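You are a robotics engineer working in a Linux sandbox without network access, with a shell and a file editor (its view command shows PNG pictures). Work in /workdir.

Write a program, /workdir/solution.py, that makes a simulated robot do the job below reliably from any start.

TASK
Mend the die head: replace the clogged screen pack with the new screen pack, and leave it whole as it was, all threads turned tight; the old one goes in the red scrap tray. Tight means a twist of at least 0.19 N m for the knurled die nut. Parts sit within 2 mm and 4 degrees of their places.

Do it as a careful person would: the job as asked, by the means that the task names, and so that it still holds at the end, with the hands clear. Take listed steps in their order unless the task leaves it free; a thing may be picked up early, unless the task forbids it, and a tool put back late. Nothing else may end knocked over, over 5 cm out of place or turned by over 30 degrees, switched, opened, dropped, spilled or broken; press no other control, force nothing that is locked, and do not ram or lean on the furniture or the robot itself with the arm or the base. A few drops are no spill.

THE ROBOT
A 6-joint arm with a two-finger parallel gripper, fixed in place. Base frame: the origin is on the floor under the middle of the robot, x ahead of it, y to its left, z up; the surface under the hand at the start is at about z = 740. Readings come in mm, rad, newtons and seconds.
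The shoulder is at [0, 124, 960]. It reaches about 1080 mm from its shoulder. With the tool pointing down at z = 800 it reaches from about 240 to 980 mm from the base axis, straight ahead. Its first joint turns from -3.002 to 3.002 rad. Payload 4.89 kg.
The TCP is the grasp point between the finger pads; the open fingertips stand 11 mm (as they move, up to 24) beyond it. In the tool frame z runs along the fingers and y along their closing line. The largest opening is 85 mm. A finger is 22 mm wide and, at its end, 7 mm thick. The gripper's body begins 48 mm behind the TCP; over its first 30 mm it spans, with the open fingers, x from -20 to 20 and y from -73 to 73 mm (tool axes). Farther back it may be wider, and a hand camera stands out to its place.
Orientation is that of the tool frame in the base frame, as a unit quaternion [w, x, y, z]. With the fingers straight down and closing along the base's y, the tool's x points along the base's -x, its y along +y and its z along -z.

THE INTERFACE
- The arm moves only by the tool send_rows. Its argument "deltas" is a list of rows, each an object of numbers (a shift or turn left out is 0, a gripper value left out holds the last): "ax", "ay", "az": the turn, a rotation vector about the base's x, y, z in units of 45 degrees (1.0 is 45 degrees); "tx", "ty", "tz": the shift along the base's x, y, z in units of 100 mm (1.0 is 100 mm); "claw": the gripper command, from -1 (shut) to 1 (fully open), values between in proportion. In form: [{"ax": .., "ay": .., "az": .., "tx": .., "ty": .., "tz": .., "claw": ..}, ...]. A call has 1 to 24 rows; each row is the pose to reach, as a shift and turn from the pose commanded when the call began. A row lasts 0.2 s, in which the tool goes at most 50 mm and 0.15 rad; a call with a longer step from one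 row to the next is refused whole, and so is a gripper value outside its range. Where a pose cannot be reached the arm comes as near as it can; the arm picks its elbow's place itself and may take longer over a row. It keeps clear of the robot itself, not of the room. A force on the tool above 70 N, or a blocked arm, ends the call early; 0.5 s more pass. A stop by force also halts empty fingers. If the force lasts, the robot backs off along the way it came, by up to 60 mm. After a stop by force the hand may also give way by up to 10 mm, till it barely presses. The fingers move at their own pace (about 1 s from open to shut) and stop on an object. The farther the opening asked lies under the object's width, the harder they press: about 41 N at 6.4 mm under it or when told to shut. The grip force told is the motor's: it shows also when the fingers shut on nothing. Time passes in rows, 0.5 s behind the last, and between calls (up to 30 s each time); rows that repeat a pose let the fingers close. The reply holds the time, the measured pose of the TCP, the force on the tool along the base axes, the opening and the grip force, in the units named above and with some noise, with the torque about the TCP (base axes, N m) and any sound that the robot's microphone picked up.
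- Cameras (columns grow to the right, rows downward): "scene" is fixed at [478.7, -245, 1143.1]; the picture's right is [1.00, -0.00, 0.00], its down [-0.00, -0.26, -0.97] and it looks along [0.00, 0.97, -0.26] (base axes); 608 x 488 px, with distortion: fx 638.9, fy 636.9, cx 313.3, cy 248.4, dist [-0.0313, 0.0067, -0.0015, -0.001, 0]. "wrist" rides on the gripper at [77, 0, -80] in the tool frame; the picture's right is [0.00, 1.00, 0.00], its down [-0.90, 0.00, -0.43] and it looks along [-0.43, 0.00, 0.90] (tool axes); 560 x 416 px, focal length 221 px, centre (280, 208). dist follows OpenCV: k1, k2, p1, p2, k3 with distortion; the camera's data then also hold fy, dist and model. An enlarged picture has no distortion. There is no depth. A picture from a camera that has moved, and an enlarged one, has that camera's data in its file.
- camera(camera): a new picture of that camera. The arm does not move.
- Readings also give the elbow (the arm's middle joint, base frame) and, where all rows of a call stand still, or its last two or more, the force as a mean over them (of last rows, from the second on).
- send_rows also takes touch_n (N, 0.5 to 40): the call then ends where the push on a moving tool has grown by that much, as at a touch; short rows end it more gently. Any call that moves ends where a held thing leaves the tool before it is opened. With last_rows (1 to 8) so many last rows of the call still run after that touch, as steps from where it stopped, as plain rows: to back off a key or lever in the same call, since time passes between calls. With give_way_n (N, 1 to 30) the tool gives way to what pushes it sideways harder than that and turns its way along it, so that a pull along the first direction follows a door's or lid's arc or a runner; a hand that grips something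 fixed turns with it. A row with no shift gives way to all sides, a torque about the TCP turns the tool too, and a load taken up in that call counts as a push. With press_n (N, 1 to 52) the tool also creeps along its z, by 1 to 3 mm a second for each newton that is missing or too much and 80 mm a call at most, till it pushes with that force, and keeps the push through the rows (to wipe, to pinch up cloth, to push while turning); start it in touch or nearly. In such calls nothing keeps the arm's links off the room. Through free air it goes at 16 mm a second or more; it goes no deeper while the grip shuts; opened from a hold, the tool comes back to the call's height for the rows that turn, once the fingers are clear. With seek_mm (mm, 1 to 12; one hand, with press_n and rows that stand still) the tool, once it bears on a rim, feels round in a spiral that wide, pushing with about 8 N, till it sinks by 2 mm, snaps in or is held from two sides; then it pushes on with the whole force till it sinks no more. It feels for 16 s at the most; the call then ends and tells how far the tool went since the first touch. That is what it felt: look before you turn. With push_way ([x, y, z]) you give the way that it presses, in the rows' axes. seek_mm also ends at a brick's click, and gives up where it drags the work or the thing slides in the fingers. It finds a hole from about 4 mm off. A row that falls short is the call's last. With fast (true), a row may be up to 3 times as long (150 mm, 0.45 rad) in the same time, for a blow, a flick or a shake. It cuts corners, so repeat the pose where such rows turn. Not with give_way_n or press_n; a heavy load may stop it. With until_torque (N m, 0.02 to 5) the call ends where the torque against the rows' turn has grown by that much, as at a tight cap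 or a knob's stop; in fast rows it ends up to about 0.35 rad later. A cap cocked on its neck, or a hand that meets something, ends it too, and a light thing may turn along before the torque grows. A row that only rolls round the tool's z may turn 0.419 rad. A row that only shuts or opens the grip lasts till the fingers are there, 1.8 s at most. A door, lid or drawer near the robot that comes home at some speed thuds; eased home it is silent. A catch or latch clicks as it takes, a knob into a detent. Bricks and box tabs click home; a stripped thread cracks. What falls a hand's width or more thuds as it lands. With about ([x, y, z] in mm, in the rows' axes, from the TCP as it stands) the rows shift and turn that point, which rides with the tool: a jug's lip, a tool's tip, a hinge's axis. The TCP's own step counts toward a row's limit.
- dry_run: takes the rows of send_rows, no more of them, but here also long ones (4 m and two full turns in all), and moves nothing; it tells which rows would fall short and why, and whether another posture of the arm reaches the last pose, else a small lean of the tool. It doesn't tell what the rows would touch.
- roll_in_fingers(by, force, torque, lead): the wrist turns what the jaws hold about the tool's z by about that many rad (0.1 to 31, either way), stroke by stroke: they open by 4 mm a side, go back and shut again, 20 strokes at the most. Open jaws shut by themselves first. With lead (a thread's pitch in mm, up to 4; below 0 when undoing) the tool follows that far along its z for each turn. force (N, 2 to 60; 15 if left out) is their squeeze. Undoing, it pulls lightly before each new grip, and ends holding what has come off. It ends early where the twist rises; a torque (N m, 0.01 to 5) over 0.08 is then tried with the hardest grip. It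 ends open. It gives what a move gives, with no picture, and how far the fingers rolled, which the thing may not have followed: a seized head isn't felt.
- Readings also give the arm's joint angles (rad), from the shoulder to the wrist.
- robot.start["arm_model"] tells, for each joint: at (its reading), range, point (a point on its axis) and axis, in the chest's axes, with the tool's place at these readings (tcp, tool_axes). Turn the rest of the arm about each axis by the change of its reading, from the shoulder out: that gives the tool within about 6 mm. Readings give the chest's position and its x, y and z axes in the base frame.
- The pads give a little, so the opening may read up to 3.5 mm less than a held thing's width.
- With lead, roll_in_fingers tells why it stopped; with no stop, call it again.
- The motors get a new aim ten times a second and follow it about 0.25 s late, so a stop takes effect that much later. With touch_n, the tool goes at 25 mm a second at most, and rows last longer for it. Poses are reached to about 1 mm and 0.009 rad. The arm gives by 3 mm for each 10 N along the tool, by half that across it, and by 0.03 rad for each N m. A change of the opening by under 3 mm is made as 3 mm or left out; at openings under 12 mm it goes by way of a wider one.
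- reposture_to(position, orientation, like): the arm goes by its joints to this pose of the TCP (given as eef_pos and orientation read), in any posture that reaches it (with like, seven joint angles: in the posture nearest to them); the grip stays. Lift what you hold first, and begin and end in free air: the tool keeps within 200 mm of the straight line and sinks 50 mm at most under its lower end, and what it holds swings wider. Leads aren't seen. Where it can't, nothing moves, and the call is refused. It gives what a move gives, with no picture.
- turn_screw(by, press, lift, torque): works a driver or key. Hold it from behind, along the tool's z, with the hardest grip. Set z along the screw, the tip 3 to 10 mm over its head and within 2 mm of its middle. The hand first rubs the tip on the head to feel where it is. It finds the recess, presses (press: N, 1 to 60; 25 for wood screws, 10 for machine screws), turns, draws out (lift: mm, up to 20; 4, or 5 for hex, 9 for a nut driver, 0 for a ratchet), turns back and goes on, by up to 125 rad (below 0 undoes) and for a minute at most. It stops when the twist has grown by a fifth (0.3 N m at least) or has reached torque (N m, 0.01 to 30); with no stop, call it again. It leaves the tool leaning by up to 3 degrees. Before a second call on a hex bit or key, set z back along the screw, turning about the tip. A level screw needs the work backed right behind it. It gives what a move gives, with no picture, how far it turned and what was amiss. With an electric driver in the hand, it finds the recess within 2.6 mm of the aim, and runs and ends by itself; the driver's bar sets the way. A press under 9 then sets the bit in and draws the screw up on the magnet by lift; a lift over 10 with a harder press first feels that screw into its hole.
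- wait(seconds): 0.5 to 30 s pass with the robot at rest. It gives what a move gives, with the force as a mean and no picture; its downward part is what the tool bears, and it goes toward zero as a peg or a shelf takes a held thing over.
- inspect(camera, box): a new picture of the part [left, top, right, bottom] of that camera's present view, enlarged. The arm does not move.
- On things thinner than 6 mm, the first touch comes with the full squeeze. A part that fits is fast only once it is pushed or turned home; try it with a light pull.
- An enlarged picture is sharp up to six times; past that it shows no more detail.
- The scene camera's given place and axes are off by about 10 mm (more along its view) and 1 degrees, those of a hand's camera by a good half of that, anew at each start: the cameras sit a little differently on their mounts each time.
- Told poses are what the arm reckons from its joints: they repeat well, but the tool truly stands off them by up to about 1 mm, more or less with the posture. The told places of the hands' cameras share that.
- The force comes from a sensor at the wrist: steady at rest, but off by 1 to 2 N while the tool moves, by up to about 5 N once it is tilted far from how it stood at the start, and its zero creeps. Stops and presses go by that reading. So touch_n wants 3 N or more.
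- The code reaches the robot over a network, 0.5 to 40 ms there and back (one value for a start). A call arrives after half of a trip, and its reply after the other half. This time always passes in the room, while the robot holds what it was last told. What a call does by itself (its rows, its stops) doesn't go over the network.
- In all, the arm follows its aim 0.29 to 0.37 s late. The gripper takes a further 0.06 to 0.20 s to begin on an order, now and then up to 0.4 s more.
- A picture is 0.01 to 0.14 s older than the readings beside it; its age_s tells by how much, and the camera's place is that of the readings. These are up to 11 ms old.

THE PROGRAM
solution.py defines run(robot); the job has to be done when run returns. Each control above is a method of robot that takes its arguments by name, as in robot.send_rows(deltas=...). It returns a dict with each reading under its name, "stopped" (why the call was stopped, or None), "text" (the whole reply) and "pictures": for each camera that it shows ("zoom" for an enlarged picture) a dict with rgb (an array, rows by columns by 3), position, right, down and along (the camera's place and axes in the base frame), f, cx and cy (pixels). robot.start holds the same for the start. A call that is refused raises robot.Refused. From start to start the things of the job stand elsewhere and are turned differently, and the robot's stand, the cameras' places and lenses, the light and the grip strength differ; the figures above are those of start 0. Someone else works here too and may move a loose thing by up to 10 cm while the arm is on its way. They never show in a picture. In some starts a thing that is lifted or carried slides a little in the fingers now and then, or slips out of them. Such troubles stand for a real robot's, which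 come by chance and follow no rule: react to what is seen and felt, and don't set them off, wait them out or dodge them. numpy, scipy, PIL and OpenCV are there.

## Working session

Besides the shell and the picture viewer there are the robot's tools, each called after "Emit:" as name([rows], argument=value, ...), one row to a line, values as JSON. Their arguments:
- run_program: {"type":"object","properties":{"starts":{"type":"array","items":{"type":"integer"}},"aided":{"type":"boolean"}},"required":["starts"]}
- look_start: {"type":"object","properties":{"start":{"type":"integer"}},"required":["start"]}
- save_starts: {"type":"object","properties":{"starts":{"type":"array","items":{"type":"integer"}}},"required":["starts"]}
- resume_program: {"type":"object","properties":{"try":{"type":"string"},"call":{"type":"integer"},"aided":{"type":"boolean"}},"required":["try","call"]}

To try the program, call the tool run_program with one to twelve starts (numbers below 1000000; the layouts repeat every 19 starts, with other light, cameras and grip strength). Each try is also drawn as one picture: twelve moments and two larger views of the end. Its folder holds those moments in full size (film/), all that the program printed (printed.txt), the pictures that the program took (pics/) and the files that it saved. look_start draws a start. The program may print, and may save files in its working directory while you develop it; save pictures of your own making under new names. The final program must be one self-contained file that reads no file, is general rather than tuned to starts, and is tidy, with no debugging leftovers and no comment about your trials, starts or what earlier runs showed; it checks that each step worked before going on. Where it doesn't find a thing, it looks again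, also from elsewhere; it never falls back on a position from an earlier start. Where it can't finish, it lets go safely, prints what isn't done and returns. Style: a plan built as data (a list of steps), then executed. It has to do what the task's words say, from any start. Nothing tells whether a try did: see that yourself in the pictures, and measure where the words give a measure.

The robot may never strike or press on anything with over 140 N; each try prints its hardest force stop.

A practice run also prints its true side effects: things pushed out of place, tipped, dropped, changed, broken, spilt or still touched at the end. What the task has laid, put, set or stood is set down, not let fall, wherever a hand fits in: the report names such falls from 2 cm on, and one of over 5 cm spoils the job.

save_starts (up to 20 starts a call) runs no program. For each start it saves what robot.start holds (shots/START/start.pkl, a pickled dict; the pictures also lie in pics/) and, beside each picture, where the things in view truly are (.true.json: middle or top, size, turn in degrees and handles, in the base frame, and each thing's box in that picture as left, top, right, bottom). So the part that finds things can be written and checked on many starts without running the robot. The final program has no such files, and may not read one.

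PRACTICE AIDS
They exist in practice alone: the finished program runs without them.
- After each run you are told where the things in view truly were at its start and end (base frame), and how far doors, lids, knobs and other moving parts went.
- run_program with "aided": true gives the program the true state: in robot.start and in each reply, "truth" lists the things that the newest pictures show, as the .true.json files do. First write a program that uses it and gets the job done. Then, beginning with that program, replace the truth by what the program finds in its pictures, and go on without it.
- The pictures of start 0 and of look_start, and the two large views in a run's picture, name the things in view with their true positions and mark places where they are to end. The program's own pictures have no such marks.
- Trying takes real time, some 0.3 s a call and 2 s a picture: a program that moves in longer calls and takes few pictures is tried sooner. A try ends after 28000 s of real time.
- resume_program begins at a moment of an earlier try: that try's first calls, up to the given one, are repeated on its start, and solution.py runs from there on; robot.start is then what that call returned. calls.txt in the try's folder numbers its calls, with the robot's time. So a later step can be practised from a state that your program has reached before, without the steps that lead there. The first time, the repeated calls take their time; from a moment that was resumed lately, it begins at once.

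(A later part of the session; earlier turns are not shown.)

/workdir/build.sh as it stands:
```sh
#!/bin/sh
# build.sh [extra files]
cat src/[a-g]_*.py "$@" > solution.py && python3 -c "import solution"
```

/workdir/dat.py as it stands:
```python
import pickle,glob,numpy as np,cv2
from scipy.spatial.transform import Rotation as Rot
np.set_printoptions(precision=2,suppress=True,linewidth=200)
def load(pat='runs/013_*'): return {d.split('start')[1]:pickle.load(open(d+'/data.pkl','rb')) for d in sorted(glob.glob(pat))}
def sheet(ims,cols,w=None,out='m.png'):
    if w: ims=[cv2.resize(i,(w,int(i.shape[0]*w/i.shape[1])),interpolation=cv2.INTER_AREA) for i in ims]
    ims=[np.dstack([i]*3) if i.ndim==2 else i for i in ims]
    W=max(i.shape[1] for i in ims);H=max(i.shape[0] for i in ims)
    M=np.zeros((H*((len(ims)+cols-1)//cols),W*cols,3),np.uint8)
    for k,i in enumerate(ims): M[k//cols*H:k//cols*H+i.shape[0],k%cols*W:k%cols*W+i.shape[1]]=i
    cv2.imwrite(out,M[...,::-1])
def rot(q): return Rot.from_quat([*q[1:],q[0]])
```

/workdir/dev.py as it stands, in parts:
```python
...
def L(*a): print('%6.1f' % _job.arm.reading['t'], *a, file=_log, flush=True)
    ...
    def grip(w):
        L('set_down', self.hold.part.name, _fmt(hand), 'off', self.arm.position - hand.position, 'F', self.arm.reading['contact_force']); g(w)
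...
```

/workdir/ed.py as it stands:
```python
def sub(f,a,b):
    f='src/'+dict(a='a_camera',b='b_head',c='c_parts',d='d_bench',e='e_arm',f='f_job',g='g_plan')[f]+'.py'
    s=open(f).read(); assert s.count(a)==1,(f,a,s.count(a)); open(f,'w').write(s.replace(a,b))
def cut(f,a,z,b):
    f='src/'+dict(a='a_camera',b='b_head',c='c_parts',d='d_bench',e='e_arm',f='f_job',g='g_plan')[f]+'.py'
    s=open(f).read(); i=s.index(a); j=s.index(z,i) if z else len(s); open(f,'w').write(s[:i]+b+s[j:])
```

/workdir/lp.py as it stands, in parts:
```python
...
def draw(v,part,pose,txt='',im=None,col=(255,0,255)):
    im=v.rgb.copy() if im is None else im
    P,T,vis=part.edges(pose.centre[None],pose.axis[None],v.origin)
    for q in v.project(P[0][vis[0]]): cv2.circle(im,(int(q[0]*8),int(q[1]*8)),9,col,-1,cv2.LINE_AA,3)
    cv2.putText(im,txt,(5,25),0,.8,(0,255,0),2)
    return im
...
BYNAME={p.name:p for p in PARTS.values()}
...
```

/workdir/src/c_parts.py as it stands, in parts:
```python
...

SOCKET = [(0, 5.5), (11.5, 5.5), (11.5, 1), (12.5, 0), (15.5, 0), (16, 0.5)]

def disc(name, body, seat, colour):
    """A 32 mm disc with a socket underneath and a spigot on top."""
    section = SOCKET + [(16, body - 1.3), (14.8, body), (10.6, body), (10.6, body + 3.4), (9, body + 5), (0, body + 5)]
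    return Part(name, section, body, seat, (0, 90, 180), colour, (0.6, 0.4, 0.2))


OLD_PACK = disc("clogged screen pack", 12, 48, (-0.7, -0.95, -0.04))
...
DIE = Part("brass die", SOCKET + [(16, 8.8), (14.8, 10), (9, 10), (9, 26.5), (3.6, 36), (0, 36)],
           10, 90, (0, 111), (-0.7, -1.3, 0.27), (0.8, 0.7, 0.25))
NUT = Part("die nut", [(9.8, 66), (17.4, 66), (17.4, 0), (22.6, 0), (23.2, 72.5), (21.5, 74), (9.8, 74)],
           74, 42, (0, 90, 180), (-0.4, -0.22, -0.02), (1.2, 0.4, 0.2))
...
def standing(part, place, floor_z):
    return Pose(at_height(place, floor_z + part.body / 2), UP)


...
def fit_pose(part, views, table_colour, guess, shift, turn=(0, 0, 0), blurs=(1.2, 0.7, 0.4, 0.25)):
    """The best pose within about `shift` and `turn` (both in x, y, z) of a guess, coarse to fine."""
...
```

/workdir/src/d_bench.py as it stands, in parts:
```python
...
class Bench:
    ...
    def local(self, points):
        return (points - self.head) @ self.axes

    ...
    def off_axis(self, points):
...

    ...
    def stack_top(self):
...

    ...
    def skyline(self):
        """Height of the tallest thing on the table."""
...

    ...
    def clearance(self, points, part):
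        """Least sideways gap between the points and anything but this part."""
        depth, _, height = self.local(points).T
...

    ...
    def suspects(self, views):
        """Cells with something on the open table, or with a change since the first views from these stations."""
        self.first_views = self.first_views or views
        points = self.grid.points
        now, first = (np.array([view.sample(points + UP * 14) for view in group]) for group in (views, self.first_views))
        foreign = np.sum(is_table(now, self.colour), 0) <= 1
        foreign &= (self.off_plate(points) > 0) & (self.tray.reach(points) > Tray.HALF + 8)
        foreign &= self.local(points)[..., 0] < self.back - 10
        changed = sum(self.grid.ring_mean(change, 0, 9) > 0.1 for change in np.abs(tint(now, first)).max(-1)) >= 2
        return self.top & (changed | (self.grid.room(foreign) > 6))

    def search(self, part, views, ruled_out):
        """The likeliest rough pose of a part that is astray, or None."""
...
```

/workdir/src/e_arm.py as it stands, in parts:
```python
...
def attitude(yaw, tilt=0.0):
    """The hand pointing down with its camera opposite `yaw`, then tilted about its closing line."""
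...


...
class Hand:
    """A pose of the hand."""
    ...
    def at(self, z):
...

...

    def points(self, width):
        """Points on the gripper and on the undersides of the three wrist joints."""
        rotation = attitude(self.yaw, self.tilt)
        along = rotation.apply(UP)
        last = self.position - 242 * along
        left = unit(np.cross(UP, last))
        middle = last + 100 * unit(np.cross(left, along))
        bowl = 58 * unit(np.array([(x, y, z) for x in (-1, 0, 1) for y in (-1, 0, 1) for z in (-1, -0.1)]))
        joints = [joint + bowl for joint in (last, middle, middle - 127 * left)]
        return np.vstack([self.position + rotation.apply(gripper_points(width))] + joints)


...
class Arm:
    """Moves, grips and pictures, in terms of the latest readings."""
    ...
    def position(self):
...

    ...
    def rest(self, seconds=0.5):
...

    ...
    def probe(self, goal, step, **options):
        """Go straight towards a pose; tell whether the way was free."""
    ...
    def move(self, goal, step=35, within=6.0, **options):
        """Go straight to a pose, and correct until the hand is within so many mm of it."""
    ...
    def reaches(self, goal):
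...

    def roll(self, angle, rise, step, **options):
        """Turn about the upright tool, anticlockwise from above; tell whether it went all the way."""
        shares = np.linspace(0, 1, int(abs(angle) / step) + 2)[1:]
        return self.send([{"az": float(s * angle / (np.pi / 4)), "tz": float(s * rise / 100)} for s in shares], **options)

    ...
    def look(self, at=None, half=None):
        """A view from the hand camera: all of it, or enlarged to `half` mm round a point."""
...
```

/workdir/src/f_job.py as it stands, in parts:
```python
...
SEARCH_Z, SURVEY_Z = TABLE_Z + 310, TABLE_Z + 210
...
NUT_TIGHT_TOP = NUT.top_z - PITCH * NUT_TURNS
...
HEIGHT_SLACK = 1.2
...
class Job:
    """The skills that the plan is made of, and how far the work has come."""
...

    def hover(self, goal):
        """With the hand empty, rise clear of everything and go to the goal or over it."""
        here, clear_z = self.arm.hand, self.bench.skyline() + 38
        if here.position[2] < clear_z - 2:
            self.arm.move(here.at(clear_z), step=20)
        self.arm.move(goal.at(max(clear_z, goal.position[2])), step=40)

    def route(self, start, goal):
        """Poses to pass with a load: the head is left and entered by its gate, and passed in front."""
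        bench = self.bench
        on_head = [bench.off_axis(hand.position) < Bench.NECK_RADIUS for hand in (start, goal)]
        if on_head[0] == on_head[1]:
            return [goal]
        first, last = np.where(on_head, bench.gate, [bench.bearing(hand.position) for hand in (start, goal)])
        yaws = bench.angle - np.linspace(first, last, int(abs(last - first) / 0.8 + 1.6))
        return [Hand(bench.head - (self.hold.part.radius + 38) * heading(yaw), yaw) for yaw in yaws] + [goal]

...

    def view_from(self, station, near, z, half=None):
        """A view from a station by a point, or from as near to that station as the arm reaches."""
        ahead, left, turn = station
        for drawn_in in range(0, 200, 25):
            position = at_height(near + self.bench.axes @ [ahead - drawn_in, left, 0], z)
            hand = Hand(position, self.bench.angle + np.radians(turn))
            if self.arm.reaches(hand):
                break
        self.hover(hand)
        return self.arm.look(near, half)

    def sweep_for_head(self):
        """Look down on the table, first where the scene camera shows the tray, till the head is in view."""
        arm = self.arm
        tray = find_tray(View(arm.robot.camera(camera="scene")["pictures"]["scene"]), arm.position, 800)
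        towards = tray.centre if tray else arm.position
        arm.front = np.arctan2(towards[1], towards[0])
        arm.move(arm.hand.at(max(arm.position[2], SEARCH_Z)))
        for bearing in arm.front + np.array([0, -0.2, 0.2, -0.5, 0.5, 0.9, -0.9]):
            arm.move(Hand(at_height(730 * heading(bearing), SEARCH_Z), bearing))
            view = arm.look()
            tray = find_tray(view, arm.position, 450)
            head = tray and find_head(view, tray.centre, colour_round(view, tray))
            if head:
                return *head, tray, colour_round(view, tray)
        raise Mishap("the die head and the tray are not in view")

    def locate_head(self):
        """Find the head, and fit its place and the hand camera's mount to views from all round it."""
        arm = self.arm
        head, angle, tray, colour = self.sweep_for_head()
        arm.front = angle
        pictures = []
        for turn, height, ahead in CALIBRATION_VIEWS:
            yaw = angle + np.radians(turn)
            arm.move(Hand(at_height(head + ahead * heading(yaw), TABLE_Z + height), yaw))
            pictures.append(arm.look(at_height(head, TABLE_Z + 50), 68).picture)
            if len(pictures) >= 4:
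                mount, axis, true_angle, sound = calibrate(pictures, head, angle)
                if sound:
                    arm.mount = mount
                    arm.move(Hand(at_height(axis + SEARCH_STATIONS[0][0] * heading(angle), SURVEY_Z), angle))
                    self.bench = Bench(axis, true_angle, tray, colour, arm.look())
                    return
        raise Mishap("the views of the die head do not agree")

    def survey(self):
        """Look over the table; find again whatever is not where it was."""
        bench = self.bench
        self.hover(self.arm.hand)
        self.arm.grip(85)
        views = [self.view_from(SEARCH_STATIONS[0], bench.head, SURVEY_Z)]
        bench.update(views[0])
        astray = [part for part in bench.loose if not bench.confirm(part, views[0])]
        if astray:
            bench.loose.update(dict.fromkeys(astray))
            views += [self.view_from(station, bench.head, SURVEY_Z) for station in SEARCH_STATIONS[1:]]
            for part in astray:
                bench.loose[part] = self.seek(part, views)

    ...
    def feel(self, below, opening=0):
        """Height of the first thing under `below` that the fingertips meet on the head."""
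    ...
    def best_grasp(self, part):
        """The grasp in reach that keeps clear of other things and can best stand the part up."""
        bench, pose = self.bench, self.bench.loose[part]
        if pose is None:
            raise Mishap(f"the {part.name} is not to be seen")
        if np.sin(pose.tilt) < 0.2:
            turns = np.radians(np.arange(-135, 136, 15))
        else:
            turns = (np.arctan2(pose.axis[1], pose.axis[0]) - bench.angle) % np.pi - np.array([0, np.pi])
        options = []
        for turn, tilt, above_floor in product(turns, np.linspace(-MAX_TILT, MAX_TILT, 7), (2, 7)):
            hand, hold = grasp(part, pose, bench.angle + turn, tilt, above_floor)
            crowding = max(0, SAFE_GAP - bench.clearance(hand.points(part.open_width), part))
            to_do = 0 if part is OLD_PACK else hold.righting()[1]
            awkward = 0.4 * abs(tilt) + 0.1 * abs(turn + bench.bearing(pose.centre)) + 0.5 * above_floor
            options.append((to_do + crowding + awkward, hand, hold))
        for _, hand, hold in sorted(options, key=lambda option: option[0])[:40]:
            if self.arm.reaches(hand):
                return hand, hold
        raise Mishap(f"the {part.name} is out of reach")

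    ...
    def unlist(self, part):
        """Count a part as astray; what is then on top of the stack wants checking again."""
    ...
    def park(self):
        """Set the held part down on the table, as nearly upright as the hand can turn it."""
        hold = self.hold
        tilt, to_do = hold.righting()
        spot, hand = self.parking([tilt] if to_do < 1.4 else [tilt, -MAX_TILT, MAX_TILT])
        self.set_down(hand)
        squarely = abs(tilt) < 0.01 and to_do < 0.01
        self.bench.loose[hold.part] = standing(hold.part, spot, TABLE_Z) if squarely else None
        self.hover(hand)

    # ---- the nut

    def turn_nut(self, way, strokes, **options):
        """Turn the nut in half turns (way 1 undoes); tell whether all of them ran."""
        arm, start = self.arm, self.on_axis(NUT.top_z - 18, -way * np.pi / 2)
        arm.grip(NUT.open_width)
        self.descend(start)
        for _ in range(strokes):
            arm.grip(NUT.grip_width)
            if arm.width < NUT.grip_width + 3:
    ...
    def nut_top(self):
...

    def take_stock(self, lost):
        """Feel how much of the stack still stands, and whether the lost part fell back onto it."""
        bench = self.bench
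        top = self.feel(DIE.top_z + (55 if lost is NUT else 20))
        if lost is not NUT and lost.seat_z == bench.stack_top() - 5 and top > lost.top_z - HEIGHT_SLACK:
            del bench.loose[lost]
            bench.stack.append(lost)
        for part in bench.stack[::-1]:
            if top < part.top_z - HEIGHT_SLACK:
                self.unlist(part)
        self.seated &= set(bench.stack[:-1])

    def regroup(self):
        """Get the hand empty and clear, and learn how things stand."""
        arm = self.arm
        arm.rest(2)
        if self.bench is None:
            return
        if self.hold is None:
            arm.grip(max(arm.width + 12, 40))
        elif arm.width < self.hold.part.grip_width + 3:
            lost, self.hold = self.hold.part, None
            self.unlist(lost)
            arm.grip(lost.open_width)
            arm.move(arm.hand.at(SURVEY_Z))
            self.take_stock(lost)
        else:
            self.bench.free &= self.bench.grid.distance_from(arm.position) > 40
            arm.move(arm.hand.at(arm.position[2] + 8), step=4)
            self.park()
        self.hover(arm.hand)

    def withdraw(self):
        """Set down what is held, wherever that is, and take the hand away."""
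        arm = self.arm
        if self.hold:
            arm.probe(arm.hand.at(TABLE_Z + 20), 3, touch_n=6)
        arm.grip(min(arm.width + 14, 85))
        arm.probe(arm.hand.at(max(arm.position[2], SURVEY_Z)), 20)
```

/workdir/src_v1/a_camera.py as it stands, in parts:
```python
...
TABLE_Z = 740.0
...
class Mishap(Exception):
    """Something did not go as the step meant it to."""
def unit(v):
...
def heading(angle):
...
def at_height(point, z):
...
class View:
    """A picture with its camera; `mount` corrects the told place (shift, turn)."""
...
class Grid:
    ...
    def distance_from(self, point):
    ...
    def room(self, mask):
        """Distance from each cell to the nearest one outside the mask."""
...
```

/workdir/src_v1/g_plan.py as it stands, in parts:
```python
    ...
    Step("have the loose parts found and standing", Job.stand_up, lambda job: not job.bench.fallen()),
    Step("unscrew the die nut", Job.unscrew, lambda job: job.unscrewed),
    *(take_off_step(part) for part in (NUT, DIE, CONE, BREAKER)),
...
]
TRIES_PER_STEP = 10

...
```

View /workdir/runs/018_start4002/film.png

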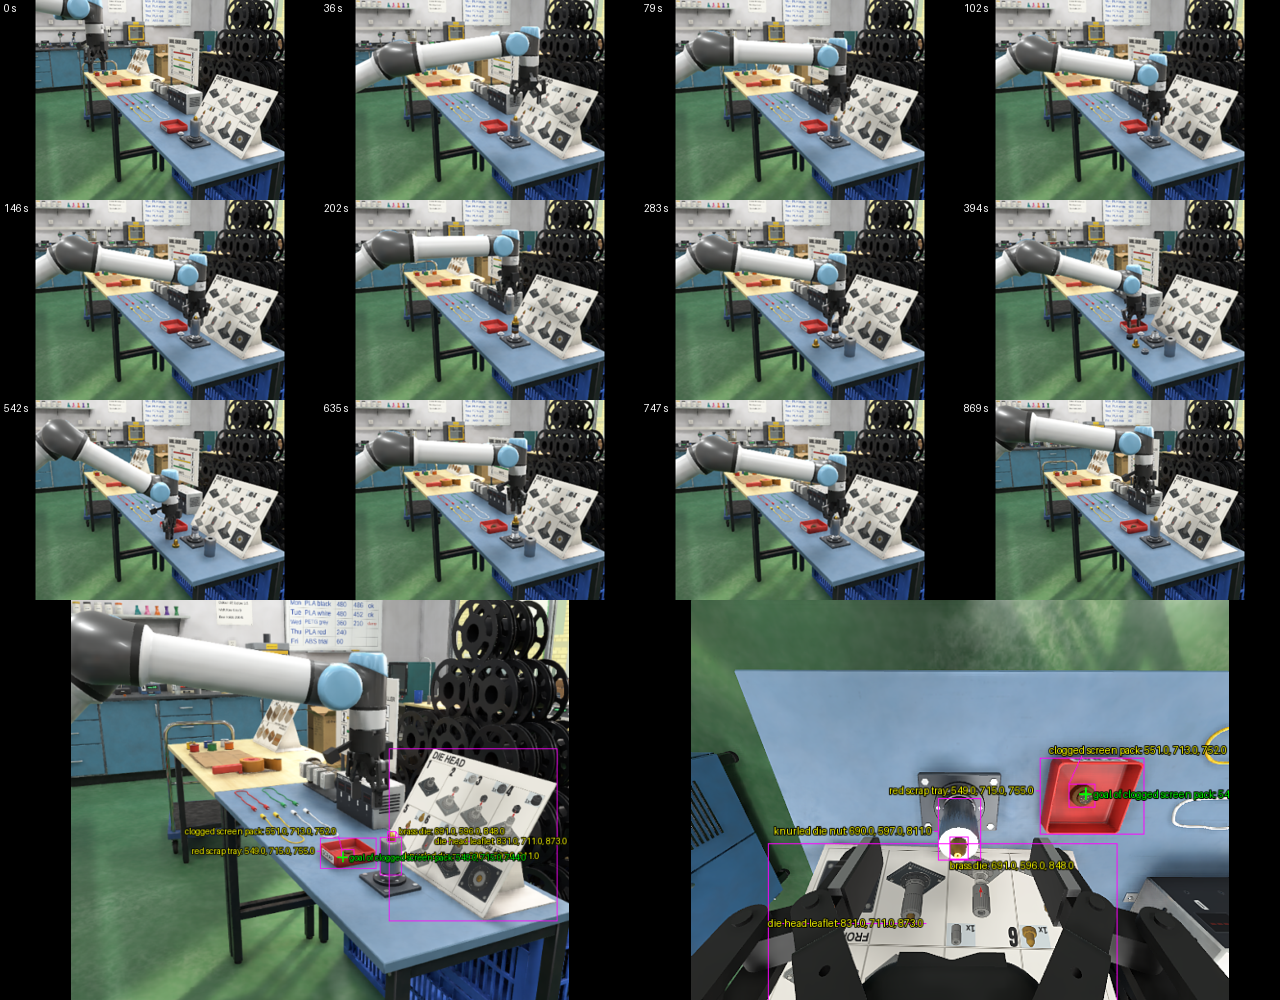

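Emit:
run_program(starts=[4003,4004,4005,4006,4007,4008,4009,4010,4011,4012,4013,4014], aided=true)

```text
start 4003: the program ran to its end; ended at 951 s after 594 calls; force stops 0; side effects: none; picture: runs/019_start4003/film.png
truly, at the start (base frame, mm): new screen pack middle [790.0, 423.0, 748.0], turned 82.0 degrees; brass die middle [655.0, 561.0, 848.0], turned -45.0 degrees; knurled die nut middle [655.0, 561.0, 811.0], turned -45.0 degrees; die scrap top [501.0, 613.0, 744.0], turned -24.0 degrees; red scrap tray middle [501.0, 613.0, 755.0], turned -24.0 degrees
truly, at the end (base frame, mm): brass die middle [655.0, 561.0, 848.0], turned -45.0 degrees; knurled die nut middle [655.0, 561.0, 811.0], turned 119.0 degrees; clogged screen pack middle [501.0, 613.0, 752.0], turned -24.0 degrees; die scrap top [501.0, 613.0, 744.0], turned -24.0 degrees; red scrap tray middle [501.0, 613.0, 755.0], turned -24.0 degrees; die head leaflet middle [823.0, 669.0, 873.0], turned -46.0 degrees
nut tightened to 0.54 N m
done: the die head is whole, with the new screen pack in it

start 4004: the program ran to its end; ended at 1302 s after 715 calls; force stops 0; side effects: none; picture: runs/019_start4004/film.png
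truly, at the start (base frame, mm): new screen pack middle [710.0, 469.0, 748.0], turned -1.0 degrees; brass die middle [620.0, 667.0, 848.0], turned -45.0 degrees; knurled die nut middle [620.0, 667.0, 811.0], turned -45.0 degrees; die scrap top [449.0, 755.0, 744.0], turned -39.0 degrees
truly, at the end (base frame, mm): brass die middle [620.0, 667.0, 848.0], turned -45.0 degrees; knurled die nut middle [620.0, 667.0, 811.0], turned -136.0 degrees; clogged screen pack middle [449.0, 755.0, 752.0], turned -40.0 degrees; die scrap top [449.0, 755.0, 744.0], turned -39.0 degrees; die head leaflet middle [719.0, 794.0, 873.0], turned -44.0 degrees; red scrap tray middle [449.0, 755.0, 755.0], turned -39.0 degrees
take off the die nut: a move was stopped: stopped in row 6: the held thing left the tool; the commanded pose is now the measured one
seat the flow cone: the flow cone is no longer where it was seen
nut tightened to 0.76 N m
done: the die head is whole, with the new screen pack in it

start 4005: the program ran to its end; ended at 893 s after 568 calls; force stops 0; side effects: none; picture: runs/019_start4005/film.png
truly, at the start (base frame, mm): new screen pack middle [625.0, 491.0, 748.0], turned 23.0 degrees; brass die middle [584.0, 632.0, 848.0], turned -45.0 degrees; knurled die nut middle [584.0, 632.0, 811.0], turned -45.0 degrees; die scrap top [449.0, 745.0, 744.0], turned -58.0 degrees
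truly, at the end (base frame, mm): brass die middle [584.0, 633.0, 848.0], turned -46.0 degrees; knurled die nut middle [584.0, 632.0, 811.0], turned 118.0 degrees; clogged screen pack middle [451.0, 745.0, 752.0], turned -58.0 degrees; die scrap top [449.0, 745.0, 744.0], turned -58.0 degrees; red scrap tray middle [449.0, 745.0, 755.0], turned -58.0 degrees; die head leaflet middle [660.0, 810.0, 873.0], turned -41.0 degrees
nut tightened to 0.56 N m
done: the die head is whole, with the new screen pack in it

start 4006: the program ran to its end; ended at 982 s after 579 calls; force stops 0; side effects: none; picture: runs/019_start4006/film.png
truly, at the start (base frame, mm): new screen pack middle [664.0, 384.0, 748.0], turned 146.0 degrees; brass die middle [655.0, 561.0, 848.0], turned -45.0 degrees; knurled die nut middle [655.0, 561.0, 811.0], turned -45.0 degrees; die scrap top [447.0, 645.0, 744.0], turned -30.0 degrees; red scrap tray middle [447.0, 645.0, 755.0], turned -30.0 degrees
truly, at the end (base frame, mm): new screen pack middle [656.0, 561.0, 796.0], turned 10.0 degrees; brass die middle [655.0, 562.0, 848.0], turned -43.0 degrees; knurled die nut middle [655.0, 561.0, 811.0], turned 135.0 degrees; clogged screen pack middle [448.0, 647.0, 752.0], turned -30.0 degrees; die scrap top [447.0, 645.0, 744.0], turned -30.0 degrees; die head leaflet middle [767.0, 684.0, 873.0], turned -49.0 degrees; red scrap tray middle [447.0, 645.0, 755.0], turned -30.0 degrees
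take off the flow cone: a move was stopped: stopped in row 6: the held thing left the tool; the commanded pose is now the measured one
nut tightened to 0.52 N m
done: the die head is whole, with the new screen pack in it

start 4007: the program ran to its end; ended at 933 s after 586 calls; force stops 0; side effects: none; picture: runs/019_start4007/film.png
truly, at the start (base frame, mm): new screen pack middle [565.0, 470.0, 748.0], turned -117.0 degrees; brass die middle [513.0, 632.0, 848.0], turned -45.0 degrees; knurled die nut middle [513.0, 632.0, 811.0], turned -45.0 degrees; die scrap top [371.0, 689.0, 744.0], turned -14.0 degrees
truly, at the end (base frame, mm): new screen pack middle [513.0, 632.0, 796.0], turned 93.0 degrees; brass die middle [514.0, 632.0, 848.0], turned -44.0 degrees; knurled die nut middle [513.0, 632.0, 811.0], turned 137.0 degrees; clogged screen pack middle [372.0, 689.0, 752.0], turned -14.0 degrees; die scrap top [371.0, 689.0, 744.0], turned -14.0 degrees; red scrap tray middle [371.0, 689.0, 755.0], turned -14.0 degrees; die head leaflet middle [601.0, 803.0, 873.0], turned -44.0 degrees
nut tightened to 0.65 N m
done: the die head is whole, with the new screen pack in it

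start 4008: the program ran to its end; ended at 893 s after 570 calls; force stops 0; side effects: none; picture: runs/019_start4008/film.png
truly, at the start (base frame, mm): new screen pack middle [641.0, 427.0, 748.0], turned 53.0 degrees; brass die middle [655.0, 561.0, 848.0], turned -45.0 degrees; knurled die nut middle [655.0, 561.0, 811.0], turned -45.0 degrees
truly, at the end (base frame, mm): brass die middle [655.0, 562.0, 848.0], turned -44.0 degrees; knurled die nut middle [655.0, 561.0, 811.0], turned 137.0 degrees; clogged screen pack middle [486.0, 691.0, 752.0], turned -71.0 degrees; die scrap top [486.0, 692.0, 744.0], turned -71.0 degrees; die head leaflet middle [789.0, 673.0, 873.0], turned -41.0 degrees; red scrap tray middle [486.0, 692.0, 755.0], turned -71.0 degrees
nut tightened to 0.54 N m
done: the die head is whole, with the new screen pack in it

start 4009: the program ran to its end; ended at 893 s after 543 calls; force stops 0; side effects: none; picture: runs/019_start4009/film.png
truly, at the start (base frame, mm): new screen pack middle [472.0, 507.0, 748.0], turned 119.0 degrees; brass die middle [584.0, 561.0, 848.0], turned -45.0 degrees; knurled die nut middle [584.0, 561.0, 811.0], turned -45.0 degrees; die scrap top [408.0, 652.0, 744.0], turned -30.0 degrees; red scrap tray middle [408.0, 652.0, 755.0], turned -30.0 degrees
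truly, at the end (base frame, mm): brass die middle [585.0, 561.0, 848.0], turned -31.0 degrees; knurled die nut middle [584.0, 561.0, 811.0], turned 136.0 degrees; clogged screen pack middle [409.0, 653.0, 752.0], turned -30.0 degrees; die scrap top [408.0, 652.0, 744.0], turned -30.0 degrees; die head leaflet middle [702.0, 685.0, 873.0], turned -43.0 degrees; red scrap tray middle [408.0, 652.0, 755.0], turned -30.0 degrees
nut tightened to 0.61 N m
done: the die head is whole, with the new screen pack in it

start 4010: the program ran to its end; ended at 935 s after 602 calls; force stops 0; side effects: none; picture: runs/019_start4010/film.png
truly, at the start (base frame, mm): new screen pack middle [621.0, 477.0, 748.0], turned 150.0 degrees; brass die middle [549.0, 667.0, 848.0], turned -45.0 degrees; knurled die nut middle [549.0, 667.0, 811.0], turned -45.0 degrees; die scrap top [384.0, 770.0, 744.0], turned -45.0 degrees; red scrap tray middle [384.0, 770.0, 755.0], turned -45.0 degrees
truly, at the end (base frame, mm): new screen pack middle [549.0, 667.0, 796.0], turned 0.0 degrees; brass die middle [549.0, 667.0, 848.0], turned -44.0 degrees; knurled die nut middle [549.0, 667.0, 811.0], turned 119.0 degrees; clogged screen pack middle [383.0, 769.0, 752.0], turned -45.0 degrees; die scrap top [384.0, 770.0, 744.0], turned -45.0 degrees; die head leaflet middle [691.0, 768.0, 873.0], turned -48.0 degrees; red scrap tray middle [384.0, 770.0, 755.0], turned -45.0 degrees
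nut tightened to 0.44 N m
done: the die head is whole, with the new screen pack in it

start 4011: the program ran to its end; ended at 1097 s after 671 calls; force stops 0; side effects: none; picture: runs/019_start4011/film.png
truly, at the start (base frame, mm): new screen pack middle [688.0, 587.0, 748.0], turned -77.0 degrees; brass die middle [620.0, 667.0, 848.0], turned -45.0 degrees; knurled die nut middle [620.0, 667.0, 811.0], turned -45.0 degrees; die scrap top [473.0, 733.0, 744.0], turned -31.0 degrees
truly, at the end (base frame, mm): new screen pack middle [620.0, 667.0, 796.0], turned 132.0 degrees; brass die middle [620.0, 666.0, 848.0], turned -45.0 degrees; knurled die nut middle [620.0, 667.0, 811.0], turned 134.0 degrees; clogged screen pack middle [473.0, 734.0, 752.0], turned -31.0 degrees; die scrap top [473.0, 733.0, 744.0], turned -31.0 degrees; red scrap tray middle [473.0, 733.0, 755.0], turned -31.0 degrees; die head leaflet middle [769.0, 757.0, 873.0], turned -46.0 degrees
seat the breaker plate: the breaker plate is no longer where it was seen
seat the breaker plate: the breaker plate is no longer where it was seen
nut tightened to 0.52 N m
done: the die head is whole, with the new screen pack in it

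start 4012: the program ran to its end; ended at 913 s after 571 calls; force stops 0; side effects: none; picture: runs/019_start4012/film.png
truly, at the start (base frame, mm): new screen pack middle [553.0, 707.0, 748.0], turned 125.0 degrees; brass die middle [655.0, 632.0, 848.0], turned -45.0 degrees; knurled die nut middle [655.0, 632.0, 811.0], turned -45.0 degrees; die scrap top [468.0, 769.0, 744.0], turned -59.0 degrees
truly, at the end (base frame, mm): new screen pack middle [655.0, 632.0, 796.0], turned 109.0 degrees; brass die middle [656.0, 632.0, 848.0], turned -44.0 degrees; knurled die nut middle [655.0, 632.0, 811.0], turned 105.0 degrees; clogged screen pack middle [465.0, 767.0, 752.0], turned -59.0 degrees; die scrap top [468.0, 769.0, 744.0], turned -59.0 degrees; die head leaflet middle [793.0, 761.0, 873.0], turned -42.0 degrees; red scrap tray middle [468.0, 769.0, 755.0], turned -59.0 degrees
nut tightened to 0.64 N m
done: the die head is whole, with the new screen pack in it

start 4013: the program ran to its end; ended at 79 s after 71 calls; force stops 0; side effects: none; picture: runs/019_start4013/film.png
truly, at the start (base frame, mm): new screen pack middle [728.0, 494.0, 748.0], turned 27.0 degrees; brass die middle [690.0, 596.0, 848.0], turned -45.0 degrees; knurled die nut middle [690.0, 596.0, 811.0], turned -45.0 degrees; die scrap top [549.0, 685.0, 744.0], turned -74.0 degrees
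truly, at the end (base frame, mm): new screen pack middle [728.0, 494.0, 748.0], turned 27.0 degrees; brass die middle [690.0, 596.0, 848.0], turned -45.0 degrees; knurled die nut middle [690.0, 596.0, 811.0], turned -45.0 degrees; die scrap top [549.0, 685.0, 744.0], turned -74.0 degrees; die head leaflet middle [843.0, 708.0, 873.0], turned -47.0 degrees; red scrap tray middle [549.0, 685.0, 755.0], turned -74.0 degrees; empty spool middle [894.0, 1012.0, 963.0], turned -45.0 degrees
find the die head: the arm does not get to its pose
find the die head: the arm does not get to its pose
find the die head: the arm does not get to its pose
find the die head: the arm does not get to its pose
find the die head: the arm does not get to its pose
find the die head: the arm does not get to its pose
find the die head: the arm does not get to its pose
find the die head: the arm does not get to its pose
find the die head: the arm does not get to its pose
find the die head: the arm does not get to its pose
NOT DONE: find the die head; have the loose parts found and standing; unscrew the die nut; take off the die nut; take off the brass die; take off the flow cone; take off the breaker plate; put the clogged screen pack in the scrap tray; seat the new screen pack; seat the breaker plate; seat the flow cone; seat the brass die; seat the die nut; tighten the die nut; look the work over with the hand clear

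start 4014: the program ran to its end; ended at 910 s after 578 calls; force stops 0; side effects: none; picture: runs/019_start4014/film.png
truly, at the start (base frame, mm): new screen pack middle [518.0, 652.0, 748.0], turned 0.0 degrees; brass die middle [620.0, 596.0, 848.0], turned -45.0 degrees; knurled die nut middle [620.0, 596.0, 811.0], turned -45.0 degrees; die scrap top [452.0, 742.0, 744.0], turned -43.0 degrees
truly, at the end (base frame, mm): brass die middle [620.0, 597.0, 848.0], turned -45.0 degrees; knurled die nut middle [620.0, 596.0, 811.0], turned 137.0 degrees; clogged screen pack middle [453.0, 741.0, 752.0], turned -43.0 degrees; die scrap top [452.0, 742.0, 744.0], turned -43.0 degrees; die head leaflet middle [766.0, 705.0, 873.0], turned -48.0 degrees; red scrap tray middle [452.0, 742.0, 755.0], turned -43.0 degrees
nut tightened to 0.70 N m
done: the die head is whole, with the new screen pack in it
```

```bash
cd /workdir; head -6 runs/019_start4013/log.txt | cut -c1-250; sed -n 1,12p runs/019_start4013/calls.txt | cut -c1-150; echo; grep -v "roll" runs/019_start4004/log.txt | sed -n '/take off the die nut/,/take off the brass/p' | cut -c1-190; echo; grep -v "roll" runs/019_start4006/log.txt | sed -n '/take off the flow/,/take off the breaker/p' | cut -c1-190; echo;  grep -v "roll" runs/019_start4011/log.txt | sed -n '/seat the breaker/,/seat the flow/p' | cut -c1-170; grep -h "lastlook die nut\|confirm\|centre" runs/019*/log.txt | grep -v sweep| cut -c7-100
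```

```text
   0.0 STEP find the die head
   3.5 sweep_for_head () -> ([701.76 602.4  752.5 ] 0.79 Tray(centre=array([558.26, 695.9 , 744.  ]), angle=np.float64(0.2510026997133728)) [140.62 156.95 167.98])
   9.3 MISHAP Mishap('the arm does not get to its pose') Hand([702.6 614.7 973.7] 46 -1) w 85.1 ['locate_head', 'move']
   9.3 STEP regroup
  11.8 STEP find the die head
  15.1 MISHAP Mishap('the arm does not get to its pose') Hand([ 697.8  610.9 1005. ] 46 -2) w 85.1 ['locate_head', 'g', 'sweep_for_head', 'move']
1 0.0 s camera
2 1.1 s send_rows
3 3.5 s send_rows
4 3.5 s camera
5 6.8 s send_rows
6 7.7 s send_rows
7 8.4 s send_rows
8 9.3 s send_rows
9 11.8 s wait
10 11.8 s camera
11 12.7 s send_rows
12 13.5 s send_rows

 183.5 STEP take off the die nut
 205.9 parking ((0.00)) -> ([706.56 565.19 740.  ] Hand([706.6 565.2 801.3] 105 0))
 220.9 MISHAP Mishap('a move was stopped: stopped in row 6: the held thing left the tool; the commanded pose is now the measured one') Hand([615.4 606.8 825. ] 86 -0) w 39.6 ['<lambda>', 'ta
 220.9 STEP regroup
 251.2 feel (921.00) -> 866.00
 253.4 STEP have the loose parts found and standing
 273.8 search (die nut (    ) ()) -> Pose([544.6 592.2 763.2] tilt 90 az -128 s 0.47*1.00)
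 308.8 examine (die nut (  ) Pose([544.6 592.2 763.2] tilt 90 az -128 s 0.47*1.00)) -> Pose([545.6 594.2 763.2] tilt 90 az -125 s 0.41*0.99)
 308.8 search (die nut (    ) ([544.56 592.19 763.2 ])) -> Pose([526.6 568.2 763.2] tilt 90 az -136 s 0.40*1.00)
 343.6 examine (die nut (  ) Pose([526.6 568.2 763.2] tilt 90 az -136 s 0.40*1.00)) -> Pose([524.  563.1 755.2] tilt 104 az -133 s 0.30*0.93)
 343.6 search (die nut (    ) ([544.56 592.19 763.2 ] [526.56 568.19 763.2 ])) -> Pose([493.6 601.2 763.2] tilt 90 az -136 s 0.30*1.00)
 378.1 examine (die nut (  ) Pose([493.6 601.2 763.2] tilt 90 az -136 s 0.30*1.00)) -> Pose([491.2 595.8 754.5] tilt 107 az -135 s 0.29*0.84)
 378.1 search (die nut (    ) ([544.56 592.19 763.2 ] [526.56 568.19 763.2 ] [493.56 601.19 763.2 ])) -> Pose([553.6 541.2 763.2] tilt 90 az -136 s 0.27*1.00)
 410.5 examine (die nut (  ) Pose([553.6 541.2 763.2] tilt 90 az -136 s 0.27*1.00)) -> Pose([525.7 561.4 755.7] tilt 105 az -133 s 0.30*0.92)
 422.5 best_grasp (die nut) -> (Hand([539.  584.7 774.7] 55 -45) Hold([ 0.  -0.  16.3] [ 0.71  0.   -0.71]))
 437.0 lastlook die nut shift [ 0.29 -0.15  0.  ] s 0.39
 442.2 parking ((0.79)) -> ([625.56 520.19 740.  ] Hand([617.4 528.3 788.5] 135 45))
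 454.8 set_down die nut Hand([617.4 528.3 788.5] 135 45) off [ 0.62  0.21 -1.81] F [1.9, -1.1, -2.9]
 481.7 search (die nut (    ) ()) -> Pose([628.6 520.2 777. ] tilt 0 az 0 s 0.60*1.00)
 516.3 examine (die nut (  ) Pose([628.6 520.2 777. ] tilt 0 az 0 s 0.60*1.00)) -> Pose([627.1 518.9 777. ] tilt 0 az 0 s 0.55*0.97)
 516.3 STEP take off the brass die

 281.6 STEP take off the flow cone
 298.8 parking ((0.00)) -> ([544.25 540.23 740.  ] Hand([544.3 540.2 766.3] 14 0))
 308.3 MISHAP Mishap('a move was stopped: stopped in row 6: the held thing left the tool; the commanded pose is now the measured one') Hand([544.2 539.9 789.8] 15 -0) w 22.1 ['<lambda>', 'ta
 308.3 STEP regroup
 339.9 feel (886.00) -> 819.20
 342.1 STEP have the loose parts found and standing
 363.1 search (flow cone (    ) ()) -> Pose([562.3 537.2 748. ] tilt 0 az 0 s 0.60*1.00)
 380.0 examine (flow cone (  ) Pose([562.3 537.2 748. ] tilt 0 az 0 s 0.60*1.00)) -> Pose([561.7 537.6 748. ] tilt 0 az 0 s 0.64*0.99)
 380.0 STEP take off the breaker plate

 511.0 STEP seat the breaker plate
 517.0 best_grasp (breaker plate) -> (Hand([589.6 565.2 766.3] 105 0) Hold([ 0.  -0.  19.3] [-0.  0. -1.]))
 530.6 lastlook breaker plate shift [-0.53  0.52  0.  ] s 0.21
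 530.6 MISHAP Mishap('the breaker plate is no longer where it was seen') Hand([589.9 565.4 766.7] 105 -0) w 46.0 ['<lambda>', 'seat', 'take']
 530.6 STEP regroup
 537.7 STEP have the loose parts found and standing
 559.0 search (breaker plate (    ) ()) -> Pose([589.6 565.2 747. ] tilt 0 az 0 s 0.56*1.00)
 584.1 examine (breaker plate (  ) Pose([589.6 565.2 747. ] tilt 0 az 0 s 0.56*1.00)) -> Pose([588.8 565.2 747. ] tilt 0 az 0 s 0.75*0.99)
 584.1 STEP seat the breaker plate
 596.4 best_grasp (breaker plate) -> (Hand([588.8 565.2 766.3] 105 0) Hold([ 0.  -0.  19.3] [-0.  0. -1.]))
 610.0 lastlook breaker plate shift [-1.36 -0.61  0.  ] s 0.17
 610.0 MISHAP Mishap('the breaker plate is no longer where it was seen') Hand([589.3 566.  766.3] 105 0) w 46.0 ['<lambda>', 'seat', 'take']
 610.0 STEP regroup
 617.3 STEP have the loose parts found and standing
 638.9 search (breaker plate (    ) ()) -> Pose([589.6 565.2 747. ] tilt 0 az 0 s 0.56*1.00)
 668.2 examine (breaker plate (  ) Pose([589.6 565.2 747. ] tilt 0 az 0 s 0.56*1.00)) -> Pose([588.8 565.2 747. ] tilt 0 az 0 s 0.74*0.99)
 668.2 STEP seat the breaker plate
 681.7 best_grasp (breaker plate) -> (Hand([588.8 565.2 766.3] 105 0) Hold([ 0.  -0.  19.3] [-0.  0. -1.]))
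 692.2 lastlook breaker plate shift [ 0.31 -0.35  0.  ] s 0.28
 721.0 set_down breaker plate Hand([619.6 667.2 826.3] -45 0) off [ 0.06  0.32 -0.1 ] F [0.5, 1.3, 1.2]
 739.4 feel (828.00) -> 819.00
 739.4 STEP seat the flow cone
 lastlook die nut shift [-0.11 -0.5   0.  ] s 0.47
 lastlook die nut shift [ 0.29 -0.15  0.  ] s 0.39
 lastlook die nut shift [ 0.01 -0.43  0.  ] s 0.50
 lastlook die nut shift [ 0.43 -1.54  0.  ] s 0.44
 lastlook die nut shift [ 0.52 -1.78  0.  ] s 0.49
 lastlook die nut shift [ 0.3  -0.64  0.  ] s 0.44
 lastlook die nut shift [0.36 0.51 0.  ] s 0.51
 lastlook die nut shift [ 1.02 -1.24  0.  ] s 0.47
 lastlook die nut shift [-0.09 -2.09  0.  ] s 0.46
 lastlook die nut shift [-1.16 -0.43  0.  ] s 0.51
 lastlook die nut shift [ 0.53 -0.45  0.  ] s 0.42
 lastlook die nut shift [ 0.07 -0.43  0.  ] s 0.46
```

```bash
cd /workdir; cat > t10.py <<'E'
from lp import *
import json,re,sys
def lastlooks(d):
    log=open(d+'/log.txt').read().splitlines()
    r=pickle.load(open(d+'/data.pkl','rb'))[0]
    Z=sorted(glob.glob(d+'/pics/*_zoom.json')); calls=[l.split() for l in open(d+'/calls.txt') if 'inspect' in l]
    tz={float(c[1]):z for c,z in zip(calls,Z)}
    pose=None
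    for l in log:
        t=float(l.split()[0])
        if 'best_grasp' in l: pose=l
        if 'lastlook' in l:
            z=tz[min(tz,key=lambda k:abs(k-t))]; j=json.load(open(z)); 
            pic={k:np.array(v) if isinstance(v,list) else v for k,v in j.items()}; pic['rgb']=cv2.imread(z[:-4]+'png')[...,::-1].copy()
            name=re.search(r'lastlook (.*) shift',l)[1]; xyz=np.array(re.search(r'Hand\(\[(.*?)\]',pose)[1].split(),float)
            yield l,BYNAME[name],View(pic,r['mount']),xyz,r['bench']['colour']
if __name__=='__main__':
  ims=[]
  for d,w in (('runs/019_start4011','breaker'),('runs/019_start4010','nut'),('runs/019_start4006','nut'),('runs/019_start4007','nut')):
    for l,p,v,xyz,col in lastlooks(d):
        if w in p.name:
            q=fit_pose(p,[v],col,standing(p,xyz,740),(4,4,0)); print(l,q.support,q.centre-xyz); ims.append(draw(v,p,q))
  sheet(ims,3,430)
E
python3 t10.py
```

```text
 530.6 lastlook breaker plate shift [-0.53  0.52  0.  ] s 0.21 0.21055750125697678 [ -1.61  -0.22 -19.3 ]
 610.0 lastlook breaker plate shift [-1.36 -0.61  0.  ] s 0.17 0.16630991617854668 [ -1.57  -1.3  -19.3 ]
 692.2 lastlook breaker plate shift [ 0.31 -0.35  0.  ] s 0.28 0.2814273366287593 [ -0.38  -0.54 -19.3 ]
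 686.4 lastlook die nut shift [-0.09 -2.09  0.  ] s 0.46 0.47819733515956836 [  1.25  -0.27 -24.3 ]
 758.6 lastlook die nut shift [ 0.52 -1.78  0.  ] s 0.49 0.4917855464957721 [  1.77   0.64 -24.3 ]
 706.0 lastlook die nut shift [ 0.3  -0.64  0.  ] s 0.44 0.44307326559125165 [  2.    -0.87 -24.3 ]
```

View /workdir/m.png

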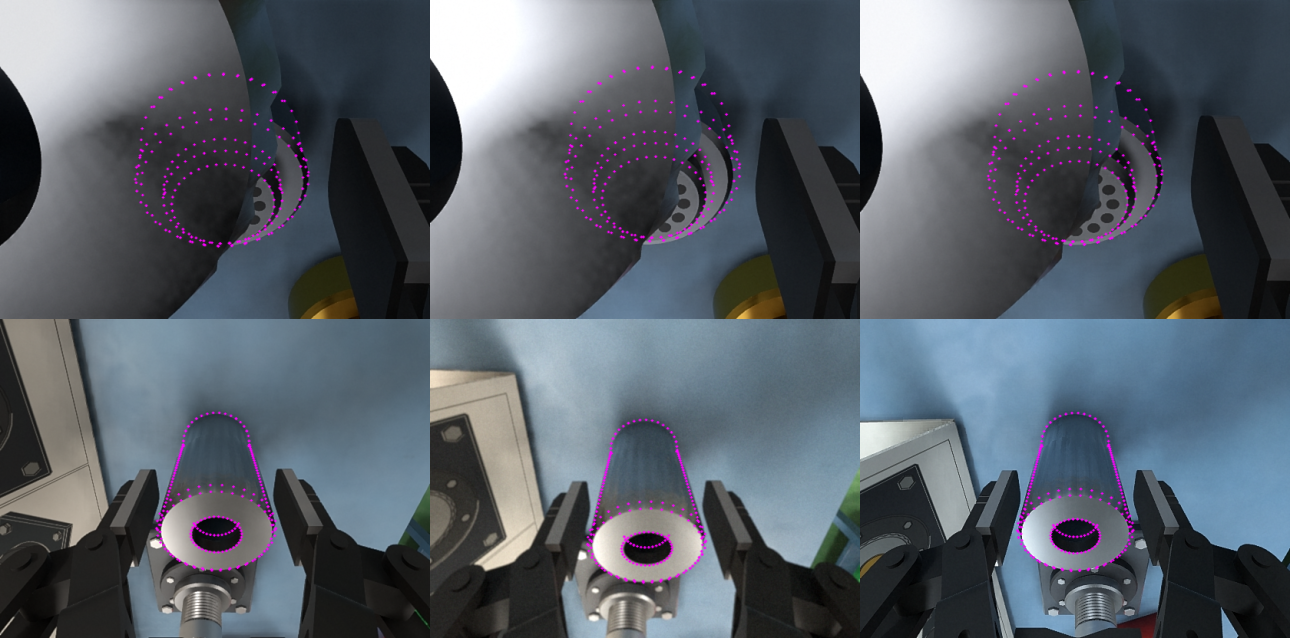

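```bash
cd /workdir; python3 - <<'E'
from ed import *
sub('e','''    def points(self, width):
        """Points on the gripper and''','''    def sight(self):
        """Points on the camera's lines of sight to the fingertips."""
        ends = np.linspace([(77, 0, -80)] * 2, [(0, -16, 20), (0, 16, 20)], 8)[1:-2]
        return self.position + attitude(self.yaw, self.tilt).apply(ends.reshape(-1, 3))

    def points(self, width):
        """Points on the gripper and''')
sub('e','''    def roll(self, angle''','''    def within_reach(self, goal):
        """The pose, drawn in towards the robot as far as the arm needs."""
        for drawn_in in range(0, 200, 20):
            hand = Hand(goal.position - drawn_in * unit(at_height(goal.position, 0)), goal.yaw, goal.tilt)
            if self.reaches(hand):
                return hand
        raise Mishap("a place to look from is out of reach")

    def rise(self, z):
        """Go straight up to a height, or as near to it as the arm reaches."""
        if self.position[2] < z - 2 and not self.probe(self.hand.at(z), 20):
            raise Mishap(f"a move was stopped: {self.reading['stopped']}")

    def roll(self, angle''')
cut('f','        here, clear_z = self.arm.hand','    def route(','''        clear_z = self.bench.skyline() + 38
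        self.arm.rise(clear_z)
        self.arm.move(goal.at(max(clear_z, goal.position[2])), step=40)

''')
cut('f','    def view_from(','    def sweep_for_head','''    def view_from(self, station, near, z, half=None):
        """A view from a station by a point."""
        ahead, left, turn = station
        hand = Hand(at_height(near + self.bench.axes @ [ahead, left, 0], z), self.bench.angle + np.radians(turn))
        self.hover(self.arm.within_reach(hand))
        return self.arm.look(near, half)

''')
sub('f','arm.move(arm.hand.at(max(arm.position[2], SEARCH_Z)))','arm.rise(SURVEY_Z)')
sub('f','arm.move(Hand(at_height(head + ahead * heading(yaw), TABLE_Z + height), yaw))','arm.move(arm.within_reach(Hand(at_height(head + ahead * heading(yaw), TABLE_Z + height), yaw)))')
sub('f','''        self.hover(self.arm.hand)
        self.arm.grip(85)
        views''','''        self.arm.rise(bench.skyline() + 38)
        self.arm.grip(85)
        views''')
sub('f','''            options.append((to_do + crowding + awkward, hand, hold))''','''            hidden = bench.clearance(hand.sight(), part) < 0
            options.append((to_do + crowding + awkward + hidden, hand, hold))''')
sub('f','''        self.hover(hand)

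    # ---- the nut''','''
    # ---- the nut''')
sub('f','''        self.bench.loose[hold.part] = standing(hold.part, spot, TABLE_Z) if squarely else None
''','''        self.bench.loose[hold.part] = standing(hold.part, spot, TABLE_Z) if squarely else None
        self.arm.rise(self.bench.skyline() + 38)
''')
cut('f','    def take_stock(','    def withdraw','''    def take_stock(self, lost):
        """Feel how much of the stack still stands, and whether the lost part fell back onto it."""
        bench = self.bench
        top = self.feel(DIE.top_z + (55 if lost is NUT else 20))
        if lost is NUT:
            fell_back = abs(top - DIE.top_z) < HEIGHT_SLACK and self.nut_top() > NUT_TIGHT_TOP - HEIGHT_SLACK
            self.unscrewed = not fell_back
        else:
            fell_back = lost.seat_z == bench.stack_top() - SPIGOT_HEIGHT and top > lost.top_z - HEIGHT_SLACK
        if fell_back:
            del bench.loose[lost]
            bench.stack.append(lost)
        for part in bench.stack[::-1]:
            if top < part.top_z - HEIGHT_SLACK:
                self.unlist(part)

    def regroup(self):
        """Get the hand empty and clear, and learn how things stand."""
        arm, bench = self.arm, self.bench
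        arm.rest(2)
        if bench is None:
            return
        if self.hold is None:
            arm.grip(max(arm.width + 12, 40))
        elif arm.width < self.hold.part.grip_width + 3:
            lost, self.hold = self.hold.part, None
            self.unlist(lost)
            arm.grip(lost.open_width)
            arm.rise(SURVEY_Z)
            self.take_stock(lost)
        else:
            bench.free &= bench.grid.distance_from(arm.position) > 40
            arm.rise(arm.position[2] + 8)
            self.park()
        arm.rise(bench.skyline() + 38)

''')
sub('f','arm.probe(arm.hand.at(max(arm.position[2], SURVEY_Z)), 20)','arm.rise(SURVEY_Z)')
s=open('src/f_job.py').read()
s=s.replace('self.arm.rise(self.bench.skyline() + 38)','self.clear()').replace('self.arm.rise(bench.skyline() + 38)','self.clear()').replace('        arm.rise(bench.skyline() + 38)','        self.clear()')
open('src/f_job.py','w').write(s)
cut('f','    def hover(','    def route(','''    def clear(self):
        """Lift the empty hand over everything on the table; the height that this takes."""
        z = self.bench.skyline() + 38
        self.arm.rise(z)
        return z

    def hover(self, goal):
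        """Take the empty hand to the goal, or over it."""
        self.arm.move(goal.at(max(self.clear(), goal.position[2])), step=40)

''')
sub('c','''SOCKET = ''','''SPIGOT_HEIGHT = 5
SOCKET = ''')
sub('c','''    section = SOCKET + [(16, body - 1.3), (14.8, body), (10.6, body), (10.6, body + 3.4), (9, body + 5), (0, body + 5)]''','''    top = body + SPIGOT_HEIGHT
    section = SOCKET + [(16, body - 1.3), (14.8, body), (10.6, body), (10.6, top - 1.6), (9, top), (0, top)]''')
sub('d','return self.top & (changed | (self.grid.room(foreign) > 6))','return self.top & (changed | (self.grid.room(foreign) > 6) | (self.off_axis(points) < 5))')
sub('g','Job.unscrew, lambda job: job.unscrewed)','Job.unscrew, lambda job: job.unscrewed or OLD_PACK not in job.bench.stack)')
sub('g','TRIES_PER_STEP = 10','TRIES_PER_STEP = 12')
E
cat > sab.py <<'E'
# ---- practice only: open the fingers at a random moment of some carries
_rng = None; _budget = [3]; _armed = [None]
_carry = Job.carry
def _c(self, goal):
    global _rng
    if _rng is None: _rng = np.random.default_rng(int(self.arm.robot.start['pictures']['wrist']['rgb'].sum()))
    _armed[0] = int(_rng.integers(0, 42)) if _budget[0] and _rng.random() < 0.33 else None
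    try: _carry(self, goal)
    finally: _armed[0] = None
Job.carry = _c
_send = Arm.send
def _s(self, rows, **k):
    if _armed[0] is not None:
        if _armed[0] < len(rows):
            n = _armed[0]; _armed[0] = None; _budget[0] -= 1; p = _job.hold.part
            rows = [dict(r) for r in (rows + rows[-1:] * 3)[:n + 3]]
            for r in rows[n:]: r['claw'] = float((p.open_width) / 42.5 - 1)
            _send(self, rows); L('SABOTAGE', p.name, _job.bench.local(self.position).round()); self.grip(p.grip_width)
            self.reading['stopped'] = 'sabotage'; return False
        _armed[0] -= len(rows)
    return _send(self, rows, **k)
Arm.send = _s
E
./build.sh dev.py sab.py && echo ok
```

```text
ok
```

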